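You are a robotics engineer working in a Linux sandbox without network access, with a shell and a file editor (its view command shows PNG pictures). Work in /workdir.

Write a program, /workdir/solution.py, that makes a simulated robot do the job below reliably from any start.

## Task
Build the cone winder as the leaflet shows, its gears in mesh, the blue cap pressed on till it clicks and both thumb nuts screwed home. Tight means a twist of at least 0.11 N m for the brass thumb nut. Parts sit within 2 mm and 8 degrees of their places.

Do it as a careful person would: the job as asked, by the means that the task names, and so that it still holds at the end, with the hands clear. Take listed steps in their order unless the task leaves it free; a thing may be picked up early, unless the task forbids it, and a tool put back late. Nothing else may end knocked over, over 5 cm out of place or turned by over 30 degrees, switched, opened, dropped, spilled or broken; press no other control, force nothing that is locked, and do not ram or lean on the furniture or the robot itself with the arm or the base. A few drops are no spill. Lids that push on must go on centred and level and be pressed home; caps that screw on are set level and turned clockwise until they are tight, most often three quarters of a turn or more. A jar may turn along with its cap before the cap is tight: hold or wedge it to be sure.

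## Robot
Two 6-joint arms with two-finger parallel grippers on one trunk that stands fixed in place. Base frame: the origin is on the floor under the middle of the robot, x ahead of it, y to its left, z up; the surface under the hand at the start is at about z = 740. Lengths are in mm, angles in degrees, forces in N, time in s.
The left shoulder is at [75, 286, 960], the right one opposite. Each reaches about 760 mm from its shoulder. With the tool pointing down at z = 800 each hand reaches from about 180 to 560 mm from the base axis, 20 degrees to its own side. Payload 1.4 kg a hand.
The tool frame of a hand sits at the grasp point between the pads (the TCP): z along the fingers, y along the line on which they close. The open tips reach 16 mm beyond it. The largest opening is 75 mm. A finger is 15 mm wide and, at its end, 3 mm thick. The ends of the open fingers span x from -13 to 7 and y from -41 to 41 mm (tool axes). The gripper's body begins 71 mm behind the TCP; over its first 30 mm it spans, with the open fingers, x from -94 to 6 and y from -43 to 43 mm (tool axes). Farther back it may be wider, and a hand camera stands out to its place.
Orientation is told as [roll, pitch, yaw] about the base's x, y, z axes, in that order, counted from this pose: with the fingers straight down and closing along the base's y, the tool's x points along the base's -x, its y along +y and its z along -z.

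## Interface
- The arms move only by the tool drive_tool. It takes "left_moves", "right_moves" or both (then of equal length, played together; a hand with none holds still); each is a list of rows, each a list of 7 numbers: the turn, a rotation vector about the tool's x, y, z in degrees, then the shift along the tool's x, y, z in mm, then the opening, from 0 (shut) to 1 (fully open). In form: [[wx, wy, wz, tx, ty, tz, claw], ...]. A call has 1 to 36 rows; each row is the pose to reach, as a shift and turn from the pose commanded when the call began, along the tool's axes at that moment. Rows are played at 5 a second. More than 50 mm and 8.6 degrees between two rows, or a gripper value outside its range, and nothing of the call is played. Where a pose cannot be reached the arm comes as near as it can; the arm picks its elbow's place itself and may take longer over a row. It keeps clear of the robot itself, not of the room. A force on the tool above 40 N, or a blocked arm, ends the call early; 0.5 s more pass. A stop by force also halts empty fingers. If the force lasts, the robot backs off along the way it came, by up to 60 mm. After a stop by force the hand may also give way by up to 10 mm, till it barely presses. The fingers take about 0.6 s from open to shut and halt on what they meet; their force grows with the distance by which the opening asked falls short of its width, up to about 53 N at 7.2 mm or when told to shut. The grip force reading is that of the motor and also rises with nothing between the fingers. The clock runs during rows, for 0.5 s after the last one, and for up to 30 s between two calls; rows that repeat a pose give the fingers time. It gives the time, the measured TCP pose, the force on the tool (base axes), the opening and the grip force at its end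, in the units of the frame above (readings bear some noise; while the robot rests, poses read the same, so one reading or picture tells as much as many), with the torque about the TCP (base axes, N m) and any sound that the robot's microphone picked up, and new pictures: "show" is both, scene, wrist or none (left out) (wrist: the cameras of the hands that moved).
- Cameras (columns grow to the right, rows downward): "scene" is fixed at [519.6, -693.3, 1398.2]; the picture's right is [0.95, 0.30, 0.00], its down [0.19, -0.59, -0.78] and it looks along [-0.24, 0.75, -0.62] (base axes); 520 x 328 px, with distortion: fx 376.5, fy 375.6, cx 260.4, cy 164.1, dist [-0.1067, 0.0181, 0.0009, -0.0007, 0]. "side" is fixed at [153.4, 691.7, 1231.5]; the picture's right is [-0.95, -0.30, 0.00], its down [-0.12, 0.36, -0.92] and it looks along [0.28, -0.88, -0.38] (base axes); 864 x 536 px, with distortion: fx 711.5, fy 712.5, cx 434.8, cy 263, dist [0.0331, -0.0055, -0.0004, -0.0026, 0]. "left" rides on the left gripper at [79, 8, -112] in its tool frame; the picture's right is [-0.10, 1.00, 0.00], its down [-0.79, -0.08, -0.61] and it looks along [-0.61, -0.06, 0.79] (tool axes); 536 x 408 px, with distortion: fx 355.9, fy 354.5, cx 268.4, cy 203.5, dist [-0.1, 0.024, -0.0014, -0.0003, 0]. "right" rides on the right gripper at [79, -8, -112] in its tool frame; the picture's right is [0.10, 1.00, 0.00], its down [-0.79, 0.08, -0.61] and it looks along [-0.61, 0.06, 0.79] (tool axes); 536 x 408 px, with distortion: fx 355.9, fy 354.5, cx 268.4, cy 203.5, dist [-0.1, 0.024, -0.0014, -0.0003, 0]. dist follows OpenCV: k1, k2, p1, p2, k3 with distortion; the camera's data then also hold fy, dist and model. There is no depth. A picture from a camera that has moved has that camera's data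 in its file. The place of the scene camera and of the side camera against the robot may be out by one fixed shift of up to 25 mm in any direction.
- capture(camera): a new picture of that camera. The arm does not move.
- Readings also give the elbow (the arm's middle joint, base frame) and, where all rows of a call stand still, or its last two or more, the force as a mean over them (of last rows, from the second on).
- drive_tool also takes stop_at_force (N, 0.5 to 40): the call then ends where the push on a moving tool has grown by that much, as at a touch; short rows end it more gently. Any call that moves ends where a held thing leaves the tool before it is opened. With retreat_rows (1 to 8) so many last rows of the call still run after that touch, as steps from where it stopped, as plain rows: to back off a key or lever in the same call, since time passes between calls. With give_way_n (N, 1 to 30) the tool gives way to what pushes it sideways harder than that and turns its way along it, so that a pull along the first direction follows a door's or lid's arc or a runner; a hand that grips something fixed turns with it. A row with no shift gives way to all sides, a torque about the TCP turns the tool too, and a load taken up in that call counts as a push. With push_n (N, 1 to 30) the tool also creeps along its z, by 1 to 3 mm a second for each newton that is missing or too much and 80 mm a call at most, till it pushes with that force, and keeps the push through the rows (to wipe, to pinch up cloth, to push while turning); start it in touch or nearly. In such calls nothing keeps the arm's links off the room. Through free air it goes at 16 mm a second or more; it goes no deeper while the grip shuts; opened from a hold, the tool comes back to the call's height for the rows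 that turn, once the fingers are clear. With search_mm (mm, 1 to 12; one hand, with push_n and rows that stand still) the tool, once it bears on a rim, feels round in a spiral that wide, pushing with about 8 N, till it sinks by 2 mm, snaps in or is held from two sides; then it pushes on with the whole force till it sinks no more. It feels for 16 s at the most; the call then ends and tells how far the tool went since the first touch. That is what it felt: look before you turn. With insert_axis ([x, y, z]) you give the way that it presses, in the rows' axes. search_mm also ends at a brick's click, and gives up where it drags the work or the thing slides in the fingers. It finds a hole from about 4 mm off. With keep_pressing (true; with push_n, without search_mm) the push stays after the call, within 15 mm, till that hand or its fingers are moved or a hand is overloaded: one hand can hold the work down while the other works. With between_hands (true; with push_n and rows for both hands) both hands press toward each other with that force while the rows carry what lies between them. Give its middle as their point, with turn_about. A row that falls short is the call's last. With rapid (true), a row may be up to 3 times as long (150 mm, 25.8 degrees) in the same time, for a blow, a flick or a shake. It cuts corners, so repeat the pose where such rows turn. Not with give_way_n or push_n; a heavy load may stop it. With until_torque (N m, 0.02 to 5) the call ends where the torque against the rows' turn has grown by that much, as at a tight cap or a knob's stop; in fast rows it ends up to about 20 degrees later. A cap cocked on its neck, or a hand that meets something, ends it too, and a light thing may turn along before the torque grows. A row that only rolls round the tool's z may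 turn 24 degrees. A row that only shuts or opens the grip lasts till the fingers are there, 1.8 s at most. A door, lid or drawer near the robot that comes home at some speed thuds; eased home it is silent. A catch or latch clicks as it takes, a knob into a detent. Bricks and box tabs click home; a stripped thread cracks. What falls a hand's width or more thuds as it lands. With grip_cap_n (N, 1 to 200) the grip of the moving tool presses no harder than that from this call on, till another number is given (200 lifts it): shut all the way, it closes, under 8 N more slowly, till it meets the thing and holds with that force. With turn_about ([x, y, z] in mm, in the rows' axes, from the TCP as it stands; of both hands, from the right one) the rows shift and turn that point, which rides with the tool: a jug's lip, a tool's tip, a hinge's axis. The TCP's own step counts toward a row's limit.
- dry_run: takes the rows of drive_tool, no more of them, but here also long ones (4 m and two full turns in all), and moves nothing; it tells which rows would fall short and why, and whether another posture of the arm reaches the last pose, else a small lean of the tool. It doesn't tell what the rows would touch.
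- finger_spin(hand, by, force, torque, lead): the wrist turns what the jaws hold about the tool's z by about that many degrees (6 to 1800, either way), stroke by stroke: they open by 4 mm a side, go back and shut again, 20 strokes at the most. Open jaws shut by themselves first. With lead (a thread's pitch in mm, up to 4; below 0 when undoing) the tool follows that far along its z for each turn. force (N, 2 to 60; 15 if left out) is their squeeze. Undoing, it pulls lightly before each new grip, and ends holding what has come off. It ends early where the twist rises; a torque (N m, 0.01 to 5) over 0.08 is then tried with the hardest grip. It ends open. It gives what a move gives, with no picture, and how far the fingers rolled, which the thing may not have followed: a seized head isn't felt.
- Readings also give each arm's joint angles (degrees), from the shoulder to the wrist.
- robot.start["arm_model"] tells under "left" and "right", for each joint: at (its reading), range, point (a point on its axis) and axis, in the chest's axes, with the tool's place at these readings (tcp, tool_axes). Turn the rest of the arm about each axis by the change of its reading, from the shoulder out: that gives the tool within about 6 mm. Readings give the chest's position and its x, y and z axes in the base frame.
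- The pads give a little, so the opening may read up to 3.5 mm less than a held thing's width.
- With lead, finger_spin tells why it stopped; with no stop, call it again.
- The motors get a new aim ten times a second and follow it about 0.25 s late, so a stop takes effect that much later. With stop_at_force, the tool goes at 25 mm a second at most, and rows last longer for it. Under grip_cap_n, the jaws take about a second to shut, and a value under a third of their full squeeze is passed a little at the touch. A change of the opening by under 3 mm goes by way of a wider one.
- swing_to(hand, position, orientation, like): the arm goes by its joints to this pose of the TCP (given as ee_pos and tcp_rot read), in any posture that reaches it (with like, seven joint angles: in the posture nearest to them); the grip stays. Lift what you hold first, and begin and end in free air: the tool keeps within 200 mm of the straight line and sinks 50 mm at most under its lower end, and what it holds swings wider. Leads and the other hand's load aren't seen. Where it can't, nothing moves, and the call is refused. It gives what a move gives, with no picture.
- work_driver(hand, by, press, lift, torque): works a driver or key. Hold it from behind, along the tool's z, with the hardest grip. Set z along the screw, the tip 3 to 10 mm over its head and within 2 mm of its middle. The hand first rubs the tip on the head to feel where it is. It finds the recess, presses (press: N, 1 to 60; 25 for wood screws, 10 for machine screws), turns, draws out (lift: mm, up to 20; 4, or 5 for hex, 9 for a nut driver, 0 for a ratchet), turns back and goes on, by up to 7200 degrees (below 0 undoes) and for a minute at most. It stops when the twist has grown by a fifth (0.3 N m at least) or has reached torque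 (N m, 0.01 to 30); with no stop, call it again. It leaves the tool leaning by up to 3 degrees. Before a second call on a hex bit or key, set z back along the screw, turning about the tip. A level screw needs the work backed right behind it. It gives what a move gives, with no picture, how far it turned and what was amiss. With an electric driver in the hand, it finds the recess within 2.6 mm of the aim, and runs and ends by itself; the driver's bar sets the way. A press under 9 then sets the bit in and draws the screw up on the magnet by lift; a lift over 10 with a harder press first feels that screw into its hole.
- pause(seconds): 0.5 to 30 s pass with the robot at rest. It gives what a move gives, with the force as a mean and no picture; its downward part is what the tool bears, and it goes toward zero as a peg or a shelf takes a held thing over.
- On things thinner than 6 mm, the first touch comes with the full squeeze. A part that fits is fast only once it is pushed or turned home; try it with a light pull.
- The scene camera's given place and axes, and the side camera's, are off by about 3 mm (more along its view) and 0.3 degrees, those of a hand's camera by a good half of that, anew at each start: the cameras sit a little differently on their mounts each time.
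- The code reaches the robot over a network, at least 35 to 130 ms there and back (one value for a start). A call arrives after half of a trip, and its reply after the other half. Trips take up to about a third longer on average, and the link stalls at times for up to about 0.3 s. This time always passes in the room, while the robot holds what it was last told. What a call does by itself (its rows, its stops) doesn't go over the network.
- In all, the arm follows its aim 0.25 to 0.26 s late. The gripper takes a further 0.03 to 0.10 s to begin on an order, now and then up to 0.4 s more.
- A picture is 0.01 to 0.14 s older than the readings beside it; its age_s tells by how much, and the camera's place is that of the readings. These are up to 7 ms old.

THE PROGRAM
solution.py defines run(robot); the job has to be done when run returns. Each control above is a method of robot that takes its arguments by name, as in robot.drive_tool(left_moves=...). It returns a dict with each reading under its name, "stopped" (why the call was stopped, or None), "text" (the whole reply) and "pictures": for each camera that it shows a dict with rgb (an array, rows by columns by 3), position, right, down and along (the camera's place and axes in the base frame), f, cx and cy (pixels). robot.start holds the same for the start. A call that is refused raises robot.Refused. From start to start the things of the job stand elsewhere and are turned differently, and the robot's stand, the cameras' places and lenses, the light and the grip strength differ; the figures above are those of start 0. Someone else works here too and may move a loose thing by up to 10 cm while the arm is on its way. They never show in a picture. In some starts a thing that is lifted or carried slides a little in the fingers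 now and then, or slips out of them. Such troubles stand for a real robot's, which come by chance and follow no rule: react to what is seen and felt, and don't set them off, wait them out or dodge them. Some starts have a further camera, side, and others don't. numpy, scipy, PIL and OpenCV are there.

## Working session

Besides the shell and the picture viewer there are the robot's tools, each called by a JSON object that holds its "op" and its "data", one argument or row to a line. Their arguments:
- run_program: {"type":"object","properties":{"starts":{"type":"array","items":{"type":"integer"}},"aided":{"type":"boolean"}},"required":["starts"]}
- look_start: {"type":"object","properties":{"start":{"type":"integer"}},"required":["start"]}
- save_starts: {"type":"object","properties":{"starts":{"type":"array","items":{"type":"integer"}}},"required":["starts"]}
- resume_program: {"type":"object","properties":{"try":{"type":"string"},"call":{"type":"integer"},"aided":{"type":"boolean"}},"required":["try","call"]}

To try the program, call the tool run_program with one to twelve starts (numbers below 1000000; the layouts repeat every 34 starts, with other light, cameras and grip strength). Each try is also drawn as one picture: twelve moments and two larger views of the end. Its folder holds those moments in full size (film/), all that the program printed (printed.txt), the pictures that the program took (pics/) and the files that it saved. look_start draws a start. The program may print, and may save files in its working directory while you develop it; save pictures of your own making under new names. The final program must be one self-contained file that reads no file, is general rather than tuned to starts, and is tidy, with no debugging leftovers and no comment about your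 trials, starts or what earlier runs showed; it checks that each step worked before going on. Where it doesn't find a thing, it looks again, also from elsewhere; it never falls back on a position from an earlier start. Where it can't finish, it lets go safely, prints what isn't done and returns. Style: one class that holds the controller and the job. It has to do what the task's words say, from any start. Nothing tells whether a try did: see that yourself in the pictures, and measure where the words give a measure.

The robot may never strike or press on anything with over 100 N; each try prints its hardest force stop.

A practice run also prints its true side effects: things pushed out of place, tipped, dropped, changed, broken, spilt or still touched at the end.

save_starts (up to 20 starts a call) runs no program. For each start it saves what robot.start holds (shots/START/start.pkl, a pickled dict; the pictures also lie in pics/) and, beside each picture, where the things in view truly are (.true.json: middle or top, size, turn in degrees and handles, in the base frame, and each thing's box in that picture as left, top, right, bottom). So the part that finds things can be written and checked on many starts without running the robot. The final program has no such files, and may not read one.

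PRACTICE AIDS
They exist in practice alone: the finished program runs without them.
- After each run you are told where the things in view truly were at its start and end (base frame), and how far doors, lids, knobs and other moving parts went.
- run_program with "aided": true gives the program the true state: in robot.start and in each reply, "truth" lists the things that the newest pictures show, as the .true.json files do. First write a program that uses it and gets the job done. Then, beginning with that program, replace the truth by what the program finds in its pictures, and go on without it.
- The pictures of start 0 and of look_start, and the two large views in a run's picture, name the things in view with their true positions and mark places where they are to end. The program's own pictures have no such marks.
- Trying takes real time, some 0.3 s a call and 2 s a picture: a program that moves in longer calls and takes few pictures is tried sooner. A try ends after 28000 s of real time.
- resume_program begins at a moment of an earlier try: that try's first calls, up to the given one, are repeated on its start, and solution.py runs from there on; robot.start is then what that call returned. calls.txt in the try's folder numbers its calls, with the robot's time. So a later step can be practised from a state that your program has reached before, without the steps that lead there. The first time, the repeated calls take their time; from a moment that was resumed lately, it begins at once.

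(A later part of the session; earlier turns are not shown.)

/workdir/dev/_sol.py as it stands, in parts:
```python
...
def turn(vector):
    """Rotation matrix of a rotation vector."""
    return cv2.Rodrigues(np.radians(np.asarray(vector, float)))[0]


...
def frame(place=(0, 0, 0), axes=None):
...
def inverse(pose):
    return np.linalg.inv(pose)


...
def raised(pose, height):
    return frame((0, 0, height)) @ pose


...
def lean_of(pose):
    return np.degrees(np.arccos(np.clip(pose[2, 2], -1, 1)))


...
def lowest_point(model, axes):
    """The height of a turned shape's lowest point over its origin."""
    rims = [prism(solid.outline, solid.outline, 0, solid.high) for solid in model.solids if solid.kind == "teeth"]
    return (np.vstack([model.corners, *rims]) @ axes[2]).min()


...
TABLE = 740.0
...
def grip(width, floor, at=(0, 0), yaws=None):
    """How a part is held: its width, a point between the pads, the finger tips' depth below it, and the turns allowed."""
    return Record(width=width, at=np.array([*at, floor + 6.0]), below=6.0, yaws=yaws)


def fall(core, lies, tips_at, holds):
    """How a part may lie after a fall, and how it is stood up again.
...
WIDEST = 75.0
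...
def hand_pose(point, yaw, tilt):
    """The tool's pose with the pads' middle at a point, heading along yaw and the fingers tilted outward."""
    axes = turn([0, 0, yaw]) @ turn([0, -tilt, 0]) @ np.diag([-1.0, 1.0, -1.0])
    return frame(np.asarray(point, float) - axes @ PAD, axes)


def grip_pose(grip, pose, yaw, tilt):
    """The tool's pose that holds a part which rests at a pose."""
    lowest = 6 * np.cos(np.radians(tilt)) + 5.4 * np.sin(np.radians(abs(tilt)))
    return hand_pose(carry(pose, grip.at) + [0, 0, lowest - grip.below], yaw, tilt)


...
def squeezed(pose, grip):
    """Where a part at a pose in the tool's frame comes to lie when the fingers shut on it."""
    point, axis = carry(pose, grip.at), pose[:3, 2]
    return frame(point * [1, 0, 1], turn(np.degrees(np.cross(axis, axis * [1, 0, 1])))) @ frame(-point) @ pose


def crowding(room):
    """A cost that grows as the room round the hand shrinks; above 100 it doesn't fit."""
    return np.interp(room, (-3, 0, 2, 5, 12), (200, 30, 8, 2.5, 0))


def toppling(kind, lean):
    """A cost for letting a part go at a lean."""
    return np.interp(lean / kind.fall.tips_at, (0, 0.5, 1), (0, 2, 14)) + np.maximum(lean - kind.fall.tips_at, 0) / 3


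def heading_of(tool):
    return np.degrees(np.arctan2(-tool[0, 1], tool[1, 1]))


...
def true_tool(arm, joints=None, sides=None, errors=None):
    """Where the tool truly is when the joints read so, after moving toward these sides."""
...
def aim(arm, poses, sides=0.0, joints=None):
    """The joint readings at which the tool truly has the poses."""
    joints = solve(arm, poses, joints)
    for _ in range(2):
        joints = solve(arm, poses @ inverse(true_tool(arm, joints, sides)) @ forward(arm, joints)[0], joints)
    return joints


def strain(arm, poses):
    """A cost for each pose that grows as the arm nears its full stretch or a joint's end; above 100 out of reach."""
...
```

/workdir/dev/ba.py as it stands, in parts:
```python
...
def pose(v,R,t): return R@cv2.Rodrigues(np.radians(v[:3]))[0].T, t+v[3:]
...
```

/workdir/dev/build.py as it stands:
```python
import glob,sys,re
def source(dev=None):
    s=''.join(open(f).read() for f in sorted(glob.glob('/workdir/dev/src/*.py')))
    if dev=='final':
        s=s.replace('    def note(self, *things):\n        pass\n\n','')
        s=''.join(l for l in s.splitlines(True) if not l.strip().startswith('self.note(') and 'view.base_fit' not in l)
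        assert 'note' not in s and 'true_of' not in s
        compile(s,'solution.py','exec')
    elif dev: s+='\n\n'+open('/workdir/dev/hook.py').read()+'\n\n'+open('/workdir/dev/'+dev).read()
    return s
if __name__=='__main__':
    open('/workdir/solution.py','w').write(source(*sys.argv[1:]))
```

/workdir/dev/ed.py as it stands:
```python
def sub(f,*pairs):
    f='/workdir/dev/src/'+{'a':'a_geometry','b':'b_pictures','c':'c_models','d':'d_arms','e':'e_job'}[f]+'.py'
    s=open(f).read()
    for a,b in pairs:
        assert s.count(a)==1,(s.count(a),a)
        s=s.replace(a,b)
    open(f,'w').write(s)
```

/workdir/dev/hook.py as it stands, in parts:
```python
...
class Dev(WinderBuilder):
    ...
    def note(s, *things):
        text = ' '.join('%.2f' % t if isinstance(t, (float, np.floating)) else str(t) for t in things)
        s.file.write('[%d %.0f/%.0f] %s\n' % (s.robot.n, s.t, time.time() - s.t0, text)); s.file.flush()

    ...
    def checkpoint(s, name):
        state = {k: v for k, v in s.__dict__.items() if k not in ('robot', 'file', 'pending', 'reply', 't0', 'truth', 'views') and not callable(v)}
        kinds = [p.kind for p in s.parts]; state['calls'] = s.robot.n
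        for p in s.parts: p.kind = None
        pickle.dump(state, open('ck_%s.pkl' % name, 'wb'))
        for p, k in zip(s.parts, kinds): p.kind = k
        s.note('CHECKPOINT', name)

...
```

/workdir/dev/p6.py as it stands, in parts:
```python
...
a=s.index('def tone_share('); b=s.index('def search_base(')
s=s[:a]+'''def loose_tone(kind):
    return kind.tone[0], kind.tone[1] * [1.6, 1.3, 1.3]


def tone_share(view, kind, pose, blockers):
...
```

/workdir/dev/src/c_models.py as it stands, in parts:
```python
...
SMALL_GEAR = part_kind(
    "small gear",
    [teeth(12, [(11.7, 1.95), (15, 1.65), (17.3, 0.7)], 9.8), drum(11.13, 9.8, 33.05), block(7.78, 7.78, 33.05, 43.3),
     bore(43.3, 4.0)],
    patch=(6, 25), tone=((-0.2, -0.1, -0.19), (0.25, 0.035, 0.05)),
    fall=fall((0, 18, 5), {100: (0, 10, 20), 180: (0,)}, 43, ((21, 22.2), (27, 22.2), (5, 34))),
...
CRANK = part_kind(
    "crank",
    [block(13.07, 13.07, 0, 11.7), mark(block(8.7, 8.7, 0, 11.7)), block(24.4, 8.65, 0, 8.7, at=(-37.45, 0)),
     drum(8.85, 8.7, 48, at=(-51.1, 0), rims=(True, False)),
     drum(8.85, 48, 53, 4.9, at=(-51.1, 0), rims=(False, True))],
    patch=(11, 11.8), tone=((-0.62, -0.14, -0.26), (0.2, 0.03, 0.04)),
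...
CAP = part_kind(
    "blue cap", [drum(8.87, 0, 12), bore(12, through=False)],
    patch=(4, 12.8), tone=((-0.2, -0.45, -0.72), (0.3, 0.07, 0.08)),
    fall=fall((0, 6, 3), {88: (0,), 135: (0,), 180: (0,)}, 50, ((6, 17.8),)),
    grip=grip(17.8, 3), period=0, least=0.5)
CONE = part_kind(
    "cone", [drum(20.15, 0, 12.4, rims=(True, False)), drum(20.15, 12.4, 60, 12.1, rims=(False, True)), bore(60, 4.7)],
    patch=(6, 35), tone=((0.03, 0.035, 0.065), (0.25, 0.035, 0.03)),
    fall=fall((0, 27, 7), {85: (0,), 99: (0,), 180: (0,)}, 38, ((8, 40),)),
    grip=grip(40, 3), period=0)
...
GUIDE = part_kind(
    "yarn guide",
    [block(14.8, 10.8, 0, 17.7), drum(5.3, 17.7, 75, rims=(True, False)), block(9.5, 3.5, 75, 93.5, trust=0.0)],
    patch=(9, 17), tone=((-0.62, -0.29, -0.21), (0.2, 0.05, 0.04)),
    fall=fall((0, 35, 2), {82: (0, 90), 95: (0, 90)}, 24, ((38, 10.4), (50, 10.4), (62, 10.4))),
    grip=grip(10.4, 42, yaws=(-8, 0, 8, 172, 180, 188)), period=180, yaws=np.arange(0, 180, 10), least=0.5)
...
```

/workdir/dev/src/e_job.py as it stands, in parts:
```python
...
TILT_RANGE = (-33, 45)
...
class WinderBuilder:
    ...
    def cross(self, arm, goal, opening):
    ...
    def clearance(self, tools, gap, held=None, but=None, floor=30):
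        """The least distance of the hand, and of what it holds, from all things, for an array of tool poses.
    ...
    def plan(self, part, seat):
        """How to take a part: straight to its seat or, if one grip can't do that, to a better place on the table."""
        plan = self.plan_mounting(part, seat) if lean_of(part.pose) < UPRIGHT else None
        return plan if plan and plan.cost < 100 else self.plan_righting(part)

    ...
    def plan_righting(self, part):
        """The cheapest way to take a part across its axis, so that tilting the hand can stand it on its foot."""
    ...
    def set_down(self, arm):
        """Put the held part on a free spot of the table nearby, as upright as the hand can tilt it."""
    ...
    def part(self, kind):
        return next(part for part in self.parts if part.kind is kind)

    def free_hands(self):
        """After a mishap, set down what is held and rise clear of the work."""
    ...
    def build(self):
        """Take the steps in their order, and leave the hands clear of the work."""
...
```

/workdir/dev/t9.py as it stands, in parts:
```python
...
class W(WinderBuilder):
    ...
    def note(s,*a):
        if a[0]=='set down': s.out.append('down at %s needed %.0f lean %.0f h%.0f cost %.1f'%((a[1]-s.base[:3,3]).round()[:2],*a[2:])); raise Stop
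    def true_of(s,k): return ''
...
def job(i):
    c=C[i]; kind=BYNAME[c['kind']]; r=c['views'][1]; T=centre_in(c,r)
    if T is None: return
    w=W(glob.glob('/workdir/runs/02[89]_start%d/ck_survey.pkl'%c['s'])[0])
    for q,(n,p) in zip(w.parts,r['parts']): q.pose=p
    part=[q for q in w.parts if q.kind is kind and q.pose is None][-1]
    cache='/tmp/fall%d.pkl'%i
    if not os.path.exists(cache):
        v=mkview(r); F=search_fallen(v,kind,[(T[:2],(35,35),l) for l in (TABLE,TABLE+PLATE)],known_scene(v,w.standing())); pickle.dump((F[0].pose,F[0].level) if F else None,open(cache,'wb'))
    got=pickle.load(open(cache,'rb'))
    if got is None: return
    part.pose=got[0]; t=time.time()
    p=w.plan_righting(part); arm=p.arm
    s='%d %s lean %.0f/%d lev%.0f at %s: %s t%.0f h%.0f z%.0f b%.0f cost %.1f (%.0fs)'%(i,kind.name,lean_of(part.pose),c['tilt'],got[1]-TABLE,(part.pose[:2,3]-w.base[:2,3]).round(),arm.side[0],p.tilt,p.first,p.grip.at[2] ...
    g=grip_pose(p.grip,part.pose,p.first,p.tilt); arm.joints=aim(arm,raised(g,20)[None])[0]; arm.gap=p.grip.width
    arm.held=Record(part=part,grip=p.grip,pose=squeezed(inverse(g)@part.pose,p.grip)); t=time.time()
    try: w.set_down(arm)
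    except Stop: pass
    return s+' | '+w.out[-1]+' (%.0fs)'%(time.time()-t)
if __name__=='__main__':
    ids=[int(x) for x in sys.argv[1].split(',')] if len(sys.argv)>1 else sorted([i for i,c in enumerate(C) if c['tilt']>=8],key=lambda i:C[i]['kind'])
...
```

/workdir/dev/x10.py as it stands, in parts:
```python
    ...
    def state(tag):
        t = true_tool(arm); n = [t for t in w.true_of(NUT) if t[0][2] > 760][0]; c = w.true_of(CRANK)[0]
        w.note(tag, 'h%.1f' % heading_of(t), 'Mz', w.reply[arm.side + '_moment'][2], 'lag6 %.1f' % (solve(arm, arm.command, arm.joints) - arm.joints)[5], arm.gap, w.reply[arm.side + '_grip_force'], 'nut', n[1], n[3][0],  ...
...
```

```bash
cd /workdir/dev && export OMP_NUM_THREADS=1 OPENBLAS_NUM_THREADS=1 && python - <<'EOF'
from ed import sub
sub('c',('''    return np.interp(lean / kind.fall.tips_at, (0, 0.5, 1), (0, 2, 14)) + np.maximum(lean - kind.fall.tips_at, 0) / 3
''','''    return np.interp(lean, (0, kind.fall.tips_at / 2, kind.fall.tips_at, 90, 180), (0, 2, 18, 16, 50))
'''))
s=open('t9.py').read()
s=s[:s.index("    p=w.plan_righting(part)")]+'''    s='%d %s lean %.0f/%d at %s:'%(i,kind.name,lean_of(part.pose),c['tilt'],(part.pose[:2,3]-w.base[:2,3]).round())
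    for n in range(4):
        p=w.plan_righting(part); arm=p.arm
        s+=' %s t%.0f h%.0f z%.0f b%.0f c%.0f'%(arm.side[0],p.tilt,p.first,p.grip.at[2],p.grip.below,p.cost)
        if p.cost>100: return s+' STUCK'
        g=grip_pose(p.grip,part.pose,p.first,p.tilt); arm.joints=aim(arm,raised(g,20)[None])[0]; arm.gap=p.grip.width
        arm.held=Record(part=part,grip=p.grip,pose=squeezed(inverse(g)@part.pose,p.grip))
        try: w.set_down(arm)
        except Stop: pass
        arm.held=None; s+=' > '+w.out[-1]+' |'; goal=w.goal; lean=lean_of(goal)
        if lean<kind.fall.tips_at*.9: return s+' UP'
        to=min(kind.fall.lies,key=lambda l:abs(l-max(lean,99))); ax=np.cross([0,0,1],goal[:3,2]); R=turn(ax/np.linalg.norm(ax)*(to-lean))@goal[:3,:3]
        part.pose=frame((*goal[:2,3],TABLE-lowest_point(kind.model,R)),R)
    return s+' NEVER'
'''+s[s.index("if __name__"):]
s=s.replace("""s.out.append('down at %s needed %.0f lean %.0f h%.0f cost %.1f'%((a[1]-s.base[:3,3]).round()[:2],*a[2:])); raise Stop""","""s.goal=sys._getframe(1).f_locals['goal']; s.out.append('(%d,%d) l%.0f h%.0f c%.0f'%(*(a[1]-s.base[:3,3])[:2],*a[3:])); raise Stop""")
open('t9.py','w').write(s)
EOF
timeout 570 python t9.py 64,72,79,1,6,26,34,71,29,36,43,48,53,7,84,66
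```

```text
64 blue cap lean 90/86 at [-69.  65.]: l t5 h6 z6 b5 c86 > (-120,180) l77 h6 c21 | l t35 h6 z6 b5 c4 > (-210,210) l24 h6 c5 | UP
72 blue cap lean 177/180 at [-70.  94.]: r t45 h-12 z6 b2 c28 > (-120,-150) l117 h22 c34 | r t15 h22 z6 b5 c17 > (-119,-151) l101 h22 c21 | r t30 h24 z6 b5 c4 > (-210,-240) l25 h9 c7 | UP
79 blue cap lean 88/88 at [-69.  62.]: l t35 h-90 z6 b5 c204 STUCK
1 brass gear lean 180/180 at [-119.   52.]: r t-35 h132 z4 b8 c22 > (-150,60) l100 h132 c22 | r t-15 h132 z4 b8 c2 > (-148,59) l30 h51 c3 | UP
6 cone lean 105/99 at [-165. -190.]: r t-15 h13 z8 b8 c16 > (-120,-210) l91 h12 c19 | r t-15 h12 z8 b8 c17 > (-119,-211) l89 h12 c17 | r t-15 h12 z8 b8 c17 > (-119,-212) l89 h12 c17 | r t-15 h12 z8 b8 c17 > (-118,-214) l89 h12 c17 | NEVER
26 cone lean 98/99 at [  -9. -181.]: r t15 h-13 z8 b8 c18 > (-90,-150) l82 h-13 c19 | r t-30 h-18 z8 b8 c12 > (-89,-150) l24 h-18 c7 | UP
34 cone lean 100/99 at [  -3. -227.]: r t15 h-0 z8 b8 c18 > (-90,-240) l84 h5 c19 | r t-30 h5 z8 b8 c9 > (-90,-150) l24 h21 c9 | UP
71 crank lean 94/93 at [-115.  149.]: l t15 h-10 z26 b2 c20 > (-115,148) l71 h-31 c18 | l t45 h-31 z26 b5 c5 > (-210,210) l15 h-31 c6 | UP
29 yarn guide lean 95/94 at [-123. -194.]: r t15 h57 z38 b8 c17 > (-122,-195) l79 h57 c17 | r t15 h57 z62 b8 c17 > (-150,-210) l90 h57 c17 | r t15 h57 z38 b8 c17 > (-150,-240) l90 h57 c17 | r t-35 h57 z38 b8 c9 > (-149,-241) l15 h57 c7 | UP
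36 yarn guide lean 94/94 at [-170. -177.]: r t-15 h-12 z62 b2 c20 > (-60,-180) l84 h-12 c20 | r t45 h-12 z38 b8 c12 > (-120,-180) l17 h-12 c11 | UP
43 yarn guide lean 94/94 at [-138. -206.]: r t-10 h-30 z62 b8 c17 > (-60,-210) l85 h-30 c19 | r t45 h-30 z38 b8 c11 > (-90,-210) l17 h-30 c11 | UP
48 yarn guide lean 95/96 at [   4. -172.]: r t15 h-44 z38 b5 c18 > (-30,-180) l90 h-44 c18 | r t15 h-44 z38 b5 c18 > (-30,-181) l90 h-44 c17 | r t15 h-44 z38 b5 c18 > (-30,-182) l90 h-44 c17 | r t15 h-44 z38 b5 c18 > (-30,-183) l90 h-44 c17 | NEVER
53 yarn guide lean 93/94 at [-142. -205.]: r t-10 h0 z62 b8 c18 > (-60,-210) l84 h1 c19 | r t45 h1 z38 b8 c11 > (-180,-210) l17 h1 c13 | UP
7 yarn guide lean 95/94 at [ -74. -181.]: r t45 h14 z38 b8 c13 > (-180,-210) l17 h14 c12 | UP
84 yarn guide lean 95/94 at [ -78. -176.]: r t45 h38 z50 b8 c11 > (-150,-210) l17 h37 c11 | UP
66 thumb nut lean 57/56 at [  6. 113.]: l t25 h30 z10 b2 c39 > (30,150) l37 h-18 c14 | UP
```

```bash
cd /workdir/dev && export OMP_NUM_THREADS=1 OPENBLAS_NUM_THREADS=1 && python - <<'EOF'
from ed import sub
sub('c',('(0, 2, 18, 16, 50)','(0, 2, 32, 30, 70)'))
sub('e',('''        headings = np.r_[np.full(len(spots), heading_of(true_tool(arm))), bearings]
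''','''        headings = np.r_[np.full(len(spots), heading_of(true_tool(arm))), bearings, bearings - 60, bearings + 60]
'''),('zip([*spots, *spots], headings)','zip([*spots] * 4, headings)'),
('''                again = [hand_pose(tool[:3, 3], heading, -25 * np.sign(needed)) for tool, heading in zip(tools, headings)]
                cost += np.minimum(strain(arm, np.array(again)) + crowding(self.clearance(np.array(again), WIDEST, floor=0)), 20)
''','''                again = np.array([hand_pose(tool[:3, 3], heading, TILT_RANGE[int(needed < 0)])
                                  for tool, heading in zip(frame((0, 0, 15)) @ tools, headings)])
                cost += np.minimum(strain(arm, again) + crowding(self.clearance(again, WIDEST, floor=0) - 10), 30)
'''))
EOF
timeout 570 python t9.py 64,72,1,6,26,34,71,29,36,43,48,53,7,84,66,40,0,11,75,44
```

```text
64 blue cap lean 90/86 at [-69.  65.]: l t5 h6 z6 b5 c100 > (-120,180) l77 h6 c35 | l t35 h6 z6 b5 c4 > (-180,180) l20 h36 c4 | UP
72 blue cap lean 177/180 at [-70.  94.]: r t45 h-12 z6 b2 c43 > (-120,0) l111 h103 c45 | r t35 h103 z6 b5 c4 > (-150,0) l24 h106 c4 | UP
1 brass gear lean 180/180 at [-119.   52.]: r t-35 h132 z4 b8 c37 > (-90,0) l104 h132 c40 | r t-25 h132 z4 b8 c3 > (-120,30) l20 h46 c4 | UP
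6 cone lean 105/99 at [-165. -190.]: r t-15 h13 z8 b8 c30 > (-165,-191) l87 h78 c32 | r t-35 h-102 z8 b8 c4 > (-150,-240) l19 h-53 c5 | UP
26 cone lean 98/99 at [  -9. -181.]: r t15 h-13 z8 b8 c32 > (-60,-180) l82 h-45 c33 | r t-35 h-45 z8 b8 c5 > (-59,-181) l19 h-46 c3 | UP
34 cone lean 100/99 at [  -3. -227.]: r t15 h-0 z8 b8 c32 > (-30,-240) l84 h-55 c33 | r t-35 h-55 z8 b8 c5 > (-30,-239) l19 h-55 c3 | UP
71 crank lean 94/93 at [-115.  149.]: l t15 h-10 z26 b2 c34 > (-115,148) l71 h-31 c32 | l t45 h-31 z26 b5 c5 > (-90,150) l15 h31 c4 | UP
29 yarn guide lean 95/94 at [-123. -194.]: r t15 h57 z38 b8 c31 > (-122,-195) l79 h75 c31 | r t-35 h75 z38 b5 c14 > (-121,-196) l15 h75 c10 | UP
36 yarn guide lean 94/94 at [-170. -177.]: r t-15 h-12 z62 b2 c34 > (-170,-176) l90 h82 c32 | r t-35 h-98 z50 b8 c11 > (-120,-180) l15 h-42 c12 | UP
43 yarn guide lean 94/94 at [-138. -206.]: r t-10 h-30 z62 b8 c31 > (-90,-210) l85 h-50 c32 | r t-35 h130 z38 b8 c11 > (-90,-209) l15 h70 c11 | UP
48 yarn guide lean 95/96 at [   4. -172.]: r t15 h-44 z38 b5 c32 > (-90,-210) l90 h-44 c33 | r t-35 h-44 z38 b5 c13 > (-90,-210) l15 h-44 c10 | UP
53 yarn guide lean 93/94 at [-142. -205.]: r t-10 h0 z62 b8 c32 > (-142,-203) l84 h75 c32 | r t-35 h-105 z50 b8 c11 > (-142,-202) l15 h-45 c11 | UP
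7 yarn guide lean 95/94 at [ -74. -181.]: r t45 h14 z38 b8 c18 > (-73,-183) l17 h-45 c17 | UP
84 yarn guide lean 95/94 at [ -78. -176.]: r t45 h38 z50 b8 c16 > (-90,-180) l17 h75 c15 | UP
66 thumb nut lean 57/56 at [  6. 113.]: l t25 h30 z10 b2 c46 > (30,150) l37 h-18 c21 | UP
40 cone lean 104/99 at [-181. -284.]: r t45 h60 z8 b8 c16 > (-210,-240) l26 h60 c15 | UP
0 small gear lean 96/104 at [  -3. -230.]: r t45 h90 z27 b2 c10 > (-60,-240) l18 h90 c3 | UP
11 small gear lean 102/102 at [-25. -45.]: l t45 h-78 z27 b8 c11 > (-150,240) l24 h-86 c13 | UP
75 thumb nut lean 90/90 at [-66.  -5.]: r t35 h6 z10 b8 c5 > (-90,-150) l22 h-39 c7 | UP
44 blue cap lean 87/86 at [-165.  120.]: l t-25 h-6 z6 b5 c4 > (-120,60) l21 h-43 c5 | UP
```

```bash
cd /workdir/dev && cat > x18.py <<'EOF'
def experiment(w):
    number = int(os.getcwd().split('start')[-1]); rng = np.random.default_rng(number)
    steps, begin, bring = w.steps, w.begin, w.bring
    left = {id(p): int(rng.random() < {CONE.name: 1, GUIDE.name: 1, CAP.name: .8, SMALL_GEAR.name: .7, CRANK.name: .7}.get(p.kind.name, .4)) for p in w.parts}
    def dropping(plan, seat):
        key = id(plan.arm.held.part)
        if left[key]: left[key] -= 1; w.robot.drop = rng.uniform(.15, .9)
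        try: return bring(plan, seat)
        finally: w.robot.drop = None
    def wrapped():
        def one(name, step):
            def go():
                w.note('STEP', name)
                try: step()
                except Trouble as t:
                    w.note('FAILED', t)
                    if 'gear' in name: raise
                    w.free_hands()
                w.checkpoint(name.replace(' ', '_'))
            return go
        return {name: one(name, step) for name, step in steps().items()}
    def begun():
        begin(); w.checkpoint('survey')
    w.steps, w.begin, w.bring, w.screw_home = wrapped, begun, dropping, lambda *a: None
    w.build()
    print('end', w.t)
EOF
python - <<'EOF'
s=open('hook.py').read()
s=s.replace("""        kinds = [p.kind for p in s.parts]; state['calls']""","""        state = {k: v for k, v in state.items() if k not in ('steps', 'begin', 'bring', 'screw_home')}
        kinds = [p.kind for p in s.parts]; state['calls']""")
open('hook.py','w').write(s)
EOF
python build.py x18.py
```

```text
(no output)
```

{"op": "run_program", "data": {
  "starts": [76,77],
  "aided": true
}}

```text
start 76: the program ran to its end; ended at 783 s after 435 calls; force stops 0; side effects: none; picture: runs/031_start76/film.png
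truly, at the start (base frame, mm): large gear wheel middle [462.0, 161.0, 763.0], turned -80.0 degrees; brass gear wheel middle [511.0, -196.0, 749.0], turned -119.0 degrees; small gear wheel middle [391.0, -182.0, 762.0], turned -85.0 degrees; crank handle middle [349.0, 192.0, 766.0], turned -100.0 degrees; cone plate middle [317.0, -42.0, 746.0], turned -74.0 degrees; winding cone middle [324.0, -201.0, 770.0], turned -98.0 degrees; yarn guide middle [432.0, -241.0, 787.0], turned -113.0 degrees; brass thumb nut middle [256.0, 57.0, 747.0], turned -60.0 degrees; brass thumb nut middle [328.0, 80.0, 747.0], turned -83.0 degrees; blue cap middle [253.0, 142.0, 747.0], turned -100.0 degrees; black peg middle [380.0, 265.0, 761.0], turned -90.0 degrees; black peg middle [420.0, 265.0, 761.0], turned -90.0 degrees; black peg middle [380.0, 305.0, 761.0], turned -90.0 degrees; black peg middle [420.0, 305.0, 761.0], turned -90.0 degrees; black peg middle [460.0, 265.0, 761.0], turned -90.0 degrees; black peg middle [380.0, 345.0, 761.0], turned -90.0 degrees
truly, at the end (base frame, mm): large gear wheel middle [465.0, 26.0, 779.0], turned -89.0 degrees; brass gear wheel middle [465.0, -35.0, 765.0], turned -54.0 degrees; small gear wheel middle [465.0, -73.0, 778.0], turned -82.0 degrees; crank handle middle [465.0, 52.0, 815.0], turned -89.0 degrees; cone plate middle [465.0, -73.0, 796.0], turned -172.0 degrees; winding cone middle [465.0, -72.0, 832.0], turned 72.0 degrees; yarn guide middle [423.0, -113.0, 801.0], turned 88.0 degrees; brass thumb nut middle [465.0, -72.0, 878.0], turned -143.0 degrees; brass thumb nut middle [465.0, 26.0, 818.0], turned -60.0 degrees; blue cap middle [465.0, -35.0, 782.0], turned -124.0 degrees; black peg middle [380.0, 345.0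, 761.0], turned -90.0 degrees; black peg middle [380.0, 305.0, 761.0], turned -90.0 degrees; black peg middle [420.0, 345.0, 761.0], turned -90.0 degrees; black peg middle [420.0, 305.0, 761.0], turned -90.0 degrees; black peg middle [380.0, 265.0, 761.0], turned -90.0 degrees; black peg middle [460.0, 345.0, 761.0], turned -90.0 degrees
end 782.9

start 77: the program ran to its end; ended at 556 s after 196 calls; force stops 0; side effects: none; picture: runs/031_start77/film.png
truly, at the start (base frame, mm): large gear wheel middle [521.0, 173.0, 763.0], turned -71.0 degrees; brass gear wheel middle [501.0, -189.0, 749.0], turned -89.0 degrees; small gear wheel middle [408.0, -204.0, 762.0], turned -84.0 degrees; crank handle middle [377.0, 165.0, 766.0], turned -104.0 degrees; cone plate middle [316.0, -113.0, 746.0], turned -103.0 degrees; winding cone middle [323.0, -249.0, 770.0], turned -100.0 degrees; yarn guide middle [467.0, -287.0, 787.0], turned -113.0 degrees; brass thumb nut middle [343.0, 82.0, 747.0], turned -54.0 degrees; brass thumb nut middle [275.0, -6.0, 747.0], turned -66.0 degrees; blue cap middle [342.0, 17.0, 747.0], turned -62.0 degrees; black peg middle [380.0, 265.0, 761.0], turned -90.0 degrees; black peg middle [420.0, 265.0, 761.0], turned -90.0 degrees; black peg middle [380.0, 305.0, 761.0], turned -90.0 degrees; black peg middle [460.0, 265.0, 761.0], turned -90.0 degrees; black peg middle [420.0, 305.0, 761.0], turned -90.0 degrees; black peg middle [380.0, 345.0, 761.0], turned -90.0 degrees
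truly, at the end (base frame, mm): large gear wheel middle [521.0, 173.0, 763.0], turned -71.0 degrees; brass gear wheel middle [282.0, 159.0, 749.0], turned -146.0 degrees; small gear wheel middle [465.0, -73.0, 778.0], turned -82.0 degrees; crank handle middle [374.0, 166.0, 766.0], turned -99.0 degrees; cone plate middle [316.0, -113.0, 746.0], turned -103.0 degrees; winding cone middle [323.0, -249.0, 770.0], turned -100.0 degrees; yarn guide middle [467.0, -287.0, 787.0], turned -113.0 degrees; brass thumb nut middle [343.0, 82.0, 747.0], turned -54.0 degrees; brass thumb nut middle [268.0, -8.0, 747.0], turned -69.0 degrees; blue cap middle [342.0, 17.0, 747.0], turned -62.0 degrees; black peg middle [380.0, 265.0, 761.0], turned -90.0 degrees; black peg middle [380.0, 305.0, 761.0], turned -90.0 degrees; black peg middle [420.0, 265.0, 761.0], turned -90.0 degrees; black peg middle [380.0, 345.0, 761.0], turned -90.0 degrees; black peg middle [420.0, 305.0, 761.0], turned -90.0 degrees; black peg middle [460.0, 265.0, 761.0], turned -101.0 degrees
Stopped, as the left hand didn't get where it was sent. Not done: brass gear, large gear, crank, blue cap, cone plate, cone, nut over the crank, nut over the cone, yarn guide.
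The hands aren't back at rest, as the left hand didn't get where it was sent.
end 556.3
```

```bash
cd /workdir/runs && grep -v "  look\|lowered\|  hole\|^.*\] held\|located" 031_start76/log.txt | cut -c1-190 | head -90
```

```text
[15 45/72] CHECKPOINT survey
[15 45/72] STEP small gear
[15 45/73] plan small gear right 15.00 0.00 0.00 0.92
[23 56/86] at grip 0.54 [ 2.4  1.7  0.7 -0.  -0.4 -0. ]
[27 58/98]   INJECTED at row 3 [402.1, -161.6, 904.8]
[28 62/98]   ROBOT []
[28 62/98] TROUBLE the small gear slipped out of the fingers
[32 66/106] seated small gear 0.12 16.86 [ 0.3  0.   7.8 -0.   0.1  0.8] T387,-185,762 y-84 t0 f740
[34 68/132] sightings [([376.0, -183.0, 740.0], 1, np.float64(0.69)), ([378.0, -183.0, 745.0], 20, np.float64(0.42)), ([377.0, -184.0, 745.0], 19, np.float64(0.33))] T387,-185,762 y-84 t0 f7
[38 108/182]   guess [ 375.3 -182.   739.4] 0.50 0.28 0.63 0.53 116.15
[38 108/182] examined 8 True T387,-185,762 y-84 t0 f740
[38 108/183] plan small gear right 15.00 0.00 0.00 0.92
[45 117/195] at grip 0.55 [ 0.8  1.9  0.9  0.1 -0.2 -0. ]
[61 138/227] seated small gear 0.63 102.51 [-0.4 -0.2  0.5 -0.1 -0.2  8.2] T465,-73,778 y-82 t0 f756
[61 138/227] CHECKPOINT small_gear
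[61 138/227] STEP brass gear
[61 138/229] plan brass gear right 10.00 0.00 69.39 1.88
[68 148/243] at grip 0.54 [ 0.9  0.1  1.2 -0.  -0.4 -0. ]
[86 172/288] seated brass gear 0.59 100.25 [ 0.3  0.6  2.4  0.1  0.1 74.7] T465,-35,765 y-55 t0 f756
[86 172/288] CHECKPOINT brass_gear
[86 172/288] STEP large gear
[86 172/289] plan large gear left 15.00 0.00 -4.02 0.67
[93 185/307] at grip 0.69 [ 0.4 -1.   0.  -0.2 -0.1  0.1]
[113 209/347] seated large gear 0.75 283.04 [ -0.    0.3   0.4  -0.    0.1 -89. ] T465,26,779 y-89 t0 f756
[113 209/347] CHECKPOINT large_gear
[113 209/347] STEP crank
[116 212/352] square 0.74 -88.99 T465,26,779 y-89 t0 f756
[116 212/353] plan crank left 10.00 -6.00 3.77 0.21
[123 222/365] at grip 0.62 [ 1.7 -1.3 -0.2 -0.2 -0.2  0.1]
[127 225/374]   INJECTED at row 1 [390.2, 183.1, 850.8]
[128 228/374]   ROBOT []
[128 228/374] TROUBLE the crank slipped out of the fingers
[132 233/380] seated crank 0.16 30.31 [-0.1  0.2 12.2 -7.8  0.4 -0.2] T349,193,766 y-99 t0 f740
[134 235/433] sightings [([333.0, 173.0, 740.0], 1, np.float64(0.57)), ([333.0, 173.0, 745.0], 6, np.float64(0.51)), ([337.0, 175.0, 756.0], 35, np.float64(0.46))] T349,193,766 y-99 t0 f740
[138 292/497]   guess [332.8 173.  740.9] 1.11 0.21 0.60 0.76 187.37
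[138 292/497] examined 7 True T349,193,766 y-99 t0 f740
[138 292/498] plan crank left 10.00 -6.00 4.10 0.21
[144 300/509] at grip 0.63 [ 0.9 -1.2 -0.4 -0.1 -0.5  0.1]
[160 317/536] seated crank 0.58 122.40 [ 0.6 -0.2  1.  -5.8  1.4  0.4] T465,52,815 y-89 t6 f785
[160 317/536] CHECKPOINT crank
[160 317/536] STEP blue cap
[160 317/537] plan blue cap right 10.00 78.00 54.00 4.04
[167 332/552] at grip 0.56 [-1.5  0.1  1.5  0.2 -0.1 -0.2]
[178 347/576]   ROBOT ['heard: snap']
[182 351/582] seated blue cap 0.69 34.76 [ -0.1  -0.5   0.6   0.1  -0.  -24.2] T465,-35,782 y-124 t0 f776
[182 351/582] CHECKPOINT blue_cap
[182 351/582] STEP cone plate
[185 356/588] square 0.60 7.85 T465,-73,778 y-82 t0 f756
[185 356/590] plan cone plate right 25.00 54.00 -44.71 1.82
[192 364/603] at grip 0.50 [-1.1 -0.6  0.1  0.1  0.1 -0.2]
[211 387/647] seated cone plate 0.60 88.25 [ -1.1   0.2   0.2  -0.1   0.1 -89.6] T465,-73,796 y-172 t0 f790
[211 387/647] CHECKPOINT cone_plate
[211 387/647] STEP cone
[211 387/649] plan cone right 10.00 -30.00 0.00 6.76
[219 400/662] at grip 0.46 [ 3.   0.5 -0.3 -0.2 -0.4  0.2]
[223 403/674]   INJECTED at row 5 [393.3, -143.3, 901.1]
[224 408/674]   ROBOT []
[224 408/674] TROUBLE the cone slipped out of the fingers
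[228 414/680] seated cone 0.11 4.45 [-0.1  0.1 72.9  0.   0.  -0. ] T297,-168,757 y-112 t99 f729
[230 416/687] sightings [([378.0, -141.0, 764.0], 103, np.float64(0.34)), ([334.0, -219.0, 760.0], 86, np.float64(0.36)), ([339.0, -200.0, 748.0], 24, np.float64(0.27))] T297,-168,757 y-112 
[232 422/698] sightings [([314.0, -173.0, 760.0], 94, np.float64(0.61)), ([314.0, -173.0, 760.0], 94, np.float64(0.61)), ([300.0, -172.0, 762.0], 99, np.float64(0.33))] T297,-168,757 y-112 t
[236 435/716]   guess [ 313.9 -174.5  759.5] 98.10 95.28 0.73 0.68 79.43
[236 435/716] examined 6 True T297,-168,757 y-112 t99 f729
[236 435/716] plan cone right -10.00 -17.33 -17.33 30.79
[236 435/716]   righting 8.00 8 95.28
[243 443/728] at grip 0.71 [ 1.3  1.3  0.9  0.1 -0.1  0.2]
[246 446/735] TROUBLE the cone has to be stood up first
[246 446/746] set down [ 314.  -175.   760.1] -107.04 88.04 86.20 32.51
[256 480/803]   guess [ 307.8 -181.7  761.3] 98.11 100.50 0.65 0.60 64.16
[256 480/803] examined 12 True T316,-213,757 y-8 t99 f726
[256 480/804] plan cone right -35.00 -93.50 -93.50 6.11
[256 480/804]   righting 8.00 8 100.50
[263 492/818] at grip 0.30 [ 0.4  0.8 -0.  -0.2 -0.1  0.1]
[266 495/824] TROUBLE the cone has to be stood up first
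[266 495/831] set down [ 333.8 -234.1  745.5] 60.85 15.92 -46.48 4.68
[276 523/872]   guess [ 329.9 -232.7  740.3] 1.70 2.34 0.63 0.56 71.06
[276 523/873] examined 10 True T340,-236,770 y71 t0 f740
[276 523/874] plan cone right 15.00 0.00 0.00 6.43
[282 531/885] at grip 0.54 [ 2.9  1.5 -1.5  0.1  0.1  0.3]
[297 552/927] seated cone 0.62 59.71 [ 0.2  0.2  1.3 -0.  -0.2  0.3] T465,-72,832 y72 t0 f802
[297 552/927] CHECKPOINT cone
[297 552/927] STEP nut over the crank
[297 552/932] plan thumb nut left 10.00 0.00 0.00 0.56
[304 567/949] at grip 0.57 [ 0.4 -2.3 -0.1 -0.2 -0.3 -0.3]
[308 570/958]   INJECTED at row 3 [395.6, 39.5, 845.1]
[309 574/958]   ROBOT []
[309 574/958] TROUBLE the thumb nut slipped out of the fingers
[313 578/965] seated thumb nut 0.20 11.49 [-0.2 -0.1 -0.1  0.   0.  -0. ] T256,57,747 y-60 t0 f740;339,75,747 y-82 t0 f740
[315 580/972] sightings [([327.0, 77.0, 741.0], 4, np.float64(0.73)), ([330.0, 77.0, 743.0], 14, np.float64(0.67)), ([327.0, 78.0, 756.0], 175, np.float64(0.58))] T256,57,747 y-60 t0 f740;33
[319 594/994]   guess [324.9  78.8 742.9] 6.69 5.27 0.59 0.65 52.75
```

```bash
cd /workdir/runs && grep -v "lowered" 031_start77/log.txt | cut -c1-200 | sed -n '/STEP brass/,$p' | head -90
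```

```text
[35 72/122] STEP brass gear
[35 72/123] plan brass gear right 10.00 12.00 71.34 2.05
[38 79/131]   look 10 r [ 494.1 -185.8  805.6] h11.7 t10.8 base True 0.51 33 [-1.3  1.1 -1.  -0.   0.2  0.2] sd [0.5 0.3 0.7]
[38 79/132] located brass gear 0.57 [ 0.4  0.3  0.2  0.  -0.   0. ] T501,-189,749 y-89 t0 f740
[42 83/138]   look 11 r [ 494.9 -184.5  768.3] h11.8 t9.9 base True 0.57 26 [-0.5  0.5  0.3  0.  -0.1  0. ] sd [0.8 0.5 1. ]
[42 83/138] at grip 0.46 [-0.5 -0.4 -0.7 -0.1 -0.1  0.2]
[46 87/146]   look 12 r [ 496.9 -184.2  785.6] h12.0 t9.9 base True 0.55 28 [ 0.7  0.3  0.9  0.  -0.2 -0. ] sd [1.  0.5 1.5]
[46 87/146] held 20.50 0.51 105.42 [-1.  -0.2 -0.2 -0.1  0.6 -0. ] T502,-188,767 y-89 t0 f757
[47 87/155]   INJECTED at row 16 [463.4, -24.6, 908.9]
[48 94/155]   ROBOT []
[48 94/155] TROUBLE the brass gear slipped out of the fingers
[52 98/161]   look 13 r [433.2 -33.4 855.8] h35.4 t10.5 base True 0.74 157 [0.3 0.5 0.6 0.1 0.  0. ] sd [0.1 0.1 0.2]
[52 98/161] seated brass gear 0.11 18.98 [-0.6  0.4  9.6  0.  -0.   4.9] T505,-60,763 y33 t180 f754
[54 100/164]   look 14 r [406.6 -54.7 890.5] h34.4 t10.3 base True 0.74 148 [ 0.1  0.1  0.1  0.   0.1 -0. ] sd [0.1 0.1 0.2]
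[54 100/185] sightings [([506.0, -54.0, 760.0], 166, np.float64(0.39)), ([512.0, -53.0, 760.0], 164, np.float64(0.37)), ([495.0, -39.0, 779.0], 90, np.float64(0.41))] T505,-60,763 y33 t180 f754
[56 123/204]   look 15 r [429.7 -89.3 865.9] h28.7 t30.1 base True 0.73 144 [-1.7 -0.6 -0.3 -0.1  0.2  0. ] sd [0.2 0.2 0.2]
[56 123/209] examined 0 False T505,-60,763 y33 t180 f754
[58 129/215]   look 16 r [420.  -84.6 891.3] h29.9 t30.2 base True 0.72 128 [-0.3 -0.3 -0.3 -0.   0.1 -0. ] sd [0.2 0.2 0.2]
[60 136/227]   look 17 r [ 403.4 -100.   860.5] h29.1 t39.8 base True 0.69 134 [-0.7  0.3  0.1  0.1  0.1 -0. ] sd [0.2 0.3 0.2]
[60 136/227]   guess [499.9 -55.3 771.6] 170.81 179.04 0.40 0.44 32.15
[60 136/227] examined 4 True T505,-60,763 y33 t180 f754
[60 136/237] plan brass gear left -35.00 78.00 78.00 46.69
[60 136/237]   righting 4.50 2 179.04
[61 149/250]   route 2 8.21 8.21
[63 155/257]   look 18 l [510.7 -44.3 839. ] h77.9 t-34.9 base True 0.72 118 [-4.1 -5.4 -2.  -0.2 -0.3  0.1] sd [0.1 0.2 0.4]
[63 155/257] located brass gear 0.94 [-0.5 -0.2  1.2 -0.3  0.6 -0.1] T505,-60,763 y33 t180 f754
[63 155/259]   route 2 11.91 11.91
[64 162/266]   ROBOT ['left hand out of reach, approached as far as the arm can: row 21 (row 21: joint 4 at its end (1 is at the shou']
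[64 162/266] TROUBLE the left hand didn't get where it was sent
[66 165/279] plan brass gear left -30.00 72.00 72.00 46.85
[66 165/279]   righting 4.50 2 179.54
[68 180/295]   look 19 l [506.4 -53.2 829.8] h72.3 t-30.7 base True 0.60 114 [ 1.3 -1.7  0.1 -0.2 -0.2 -0.1] sd [0.1 0.1 0.2]
[68 180/295] located brass gear 0.90 [ 0.3 -1.8  0.1  0.2  0.2 -0.1] T505,-60,763 y33 t180 f754
[74 186/304]   look 20 l [500.4 -51.5 777.3] h71.9 t-30.0 base True 0.66 125 [ 0.4 -0.9  2.2 -0.  -0.3  0. ] sd [0.1 0.1 0.2]
[74 186/304] at grip 0.94 [ 1.2  0.2  4.6 -0.1 -0.4  0.1]
[78 190/310]   look 21 l [499.  -49.4 800.6] h71.9 t-29.5 base True 0.62 125 [ 1.2 -1.   1.1 -0.1 -0.2 -0. ] sd [0.1 0.1 0.2]
[78 190/310] held 48.50 0.83 155.21 [ 0.   0.  -0.7 -0.4  0.1 -0. ] T503,-58,786 y33 t179 f776
[78 190/310] TROUBLE the brass gear has to be stood up first
[78 190/320] set down [368.4  97.  766.1] 150.48 105.48 26.64 44.90
[78 190/321]   route 3 12 15.69
[80 209/345]   look 22 l [359.2 103.9 793.4] h26.3 t45.1 base True 0.61 62 [ 0.1 -1.7 -2.   0.3  0.4  0.1] sd [1.  0.2 0.4]
[80 209/345] held 48.50 0.85 157.96 [ 0.5  0.2 -0.2  0.1 -0.3 -0.5] T379,105,783 y-47 t104 f747
[86 218/358]   look 23 l [375.8  91.9 823.1] h-32.0 t0.0 base True 0.83 77 [-3.8 -2.9  0.5 -0.2  0.1 -0.3] sd [0.2 0.3 0.4]
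[88 234/381]   look 24 l [374.8 121.6 808.4] h-28.1 t24.7 base True 0.78 108 [-0.   1.  -2.4  0.2  0.4  0.2] sd [0.4 0.5 0.3]
[88 234/381]   guess [403.6 118.1 758.8] 179.51 179.50 0.87 0.70 177.71
[88 234/382] examined 13 True T411,113,749 y-15 t180 f740
[88 234/390] plan brass gear left 45.00 -42.00 -42.00 37.82
[88 234/390]   righting 4.50 8 179.50
[90 245/399]   look 25 l [396.8 120.7 797.3] h-41.8 t44.4 base True 0.68 95 [-0.2  0.9 -1.3 -0.1  0.2  0.1] sd [0.4 0.5 0.2]
[90 245/399] located brass gear 0.79 [-0.1 -0.5 -0.2 -0.   0.   0.2] T411,113,749 y-15 t180 f740
[90 245/399] located large gear 0.49 [-1.1  0.2 -0.4  0.1  0.3  0.3] T521,173,763 y-71 t0 f740
[90 245/399] located blue cap 0.80 [ 0.   0.  -0.3 -0.1  0.   0. ] T342,17,747 y-62 t0 f740
[90 245/399] located thumb nut 0.55 [ 0.5 -2.1  0.  -0.   0.   0. ] T343,82,747 y-54 t0 f740;275,-6,747 y-66 t0 f740
[94 249/404]   look 26 l [401.1 122.2 762.9] h-42.1 t44.9 base True 0.50 46 [-1.3 -0.4 -1.  -0.  -0.3  0.1] sd [0.6 1.  0.2]
[94 249/404] at grip 0.73 [-1.9 -1.1 -0.3  0.  -0.2  0.1]
[98 253/409]   look 27 l [399.1 123.5 779.9] h-42.3 t44.4 base True 0.65 72 [-0.1  0.1  0.2 -0.   0.   0. ] sd [0.4 0.7 0.2]
[98 253/409] held 48.20 0.70 159.16 [-0.2  0.2  0.1 -0.4  0.5  0.7] T409,116,767 y-14 t179 f757
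[98 253/409] TROUBLE the brass gear has to be stood up first
[98 253/420] set down [428.4 217.  766.1] -134.49 101.49 47.30 39.10
[100 270/440]   look 28 l [433.2 214.3 801.4] h46.8 t-32.5 base False 0.04 0 [ 0.1  0.1 -0.1  0.  -0.   0. ] sd [1.2 0.6 0.9]
[100 270/440] held 48.20 0.57 131.20 [ 0.  -0.   0.2 -0.1  0.  -0. ] T434,197,796 y114 t102 f762
[100 270/441]   wider 0.40 90.40 [-0.8 -1.2 -0.8 -2.7  2.9 -1.8]
[106 280/455]   look 29 l [432.1 202.4 828.6] h-13.0 t1.0 base True 0.72 57 [-3.   0.5 -2.2  0.3  0.3 -0.2] sd [0.3 0.3 0.4]
[108 294/477]   look 30 l [404.8 177.8 789.9] h-18.0 t24.9 base True 0.73 92 [-1.1 -0.4 -1.1  0.1  0.2 -0.1] sd [0.3 0.4 0.2]
[108 294/477]   guess [409.  184.3 758.6] 179.34 179.51 0.82 0.77 159.99
[108 294/477]   guess [409.  184.3 758.6] 179.33 179.51 0.82 0.77 159.99
[108 294/477] examined 13 True T415,180,749 y67 t180 f740
[108 294/486] plan brass gear left 45.00 -6.00 -6.00 38.04
[108 294/486]   righting 4.50 8 179.51
[110 305/497]   look 31 l [403.4 185.9 797.8] h-6.0 t44.7 base True 0.69 47 [ 0.5  0.6 -0.7  0.1 -0.   0.1] sd [0.5 0.5 0.2]
[110 305/497] located brass gear 0.75 [-0.4 -0.   0.7  0.3  0.1  0.5] T415,180,749 y67 t180 f740
[110 305/497] located large gear 0.61 [ 0.5 -0.7  0.2  0.1  0.1 -0.4] T521,173,763 y-71 t0 f740
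[110 305/498] located crank 0.49 [-0.1 -0.1  1.  -0.1 -0.   1.2] T375,165,766 y-101 t0 f740
[115 311/505]   look 32 l [403.6 184.5 764. ] h-6.0 t44.8 base True 0.58 35 [-0.1  0.6 -1.5 -0.1 -0.1  0. ] sd [1.1 1.  0.3]
[115 311/505] at grip 0.70 [-1.1  0.1 -0.5 -0.4 -0.2 -0. ]
[118 314/511]   look 33 l [401.1 185.1 780.4] h-6.0 t44.2 base True 0.64 45 [-0.8  0.3 -0.8  0.1  0.1 -0. ] sd [0.8 0.7 0.3]
[118 314/511] held 48.30 0.70 97.47 [-0.1 -0.  -0.   0.1 -0.1  0. ] T413,180,766 y67 t179 f756
[118 314/511] TROUBLE the brass gear has to be stood up first
[118 314/521] set down [428.4 217.  766.1] -134.68 101.68 47.30 37.06
[120 329/538]   look 34 l [431.1 217.2 801.6] h46.7 t-32.3 base False 0.00 0 [ 0.  0. -0.  0.  0.  0.] sd [1.3 0.8 1.1]
[120 329/538] held 48.30 0.56 129.64 [-0.  -0.   0.1 -0.3  0.  -0.1] T430,200,796 y133 t102 f764
[120 329/540]   wider 0.37 86.89 [-2.2 -2.6 -1.3 -8.2  7.6 -1.6]
[126 340/552]   look 35 l [430.7 201.9 827.7] h-12.9 t1.2 base True 0.75 58 [-1.4  0.3 -1.5  0.2  0.2 -0.1] sd [0.3 0.3 0.4]
[128 354/577]   look 36 l [408.8 178.1 791.1] h-17.8 t25.0 base True 0.73 91 [-0.1 -0.5 -0.1 -0.   0.1 -0.1] sd [0.3 0.4 0.2]
[128 354/577]   guess [411.6 184.5 758.7] 179.51 179.42 0.81 0.76 158.19
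[128 354/577]   guess [411.6 184.5 758.7] 179.51 179.42 0.81 0.79 162.17
[128 354/578] examined 13 True T418,180,749 y111 t180 f740
[128 354/586] plan brass gear right 45.00 0.00 0.00 39.68
[128 354/586]   righting 4.50 8 179.42
[131 372/605]   look 37 r [396.6 186.1 810.6] h0.4 t45.6 base True 0.53 25 [-0.8 -0.5  2.7 -0.2 -0.5  0.1] sd [1.3 0.8 0.5]
```

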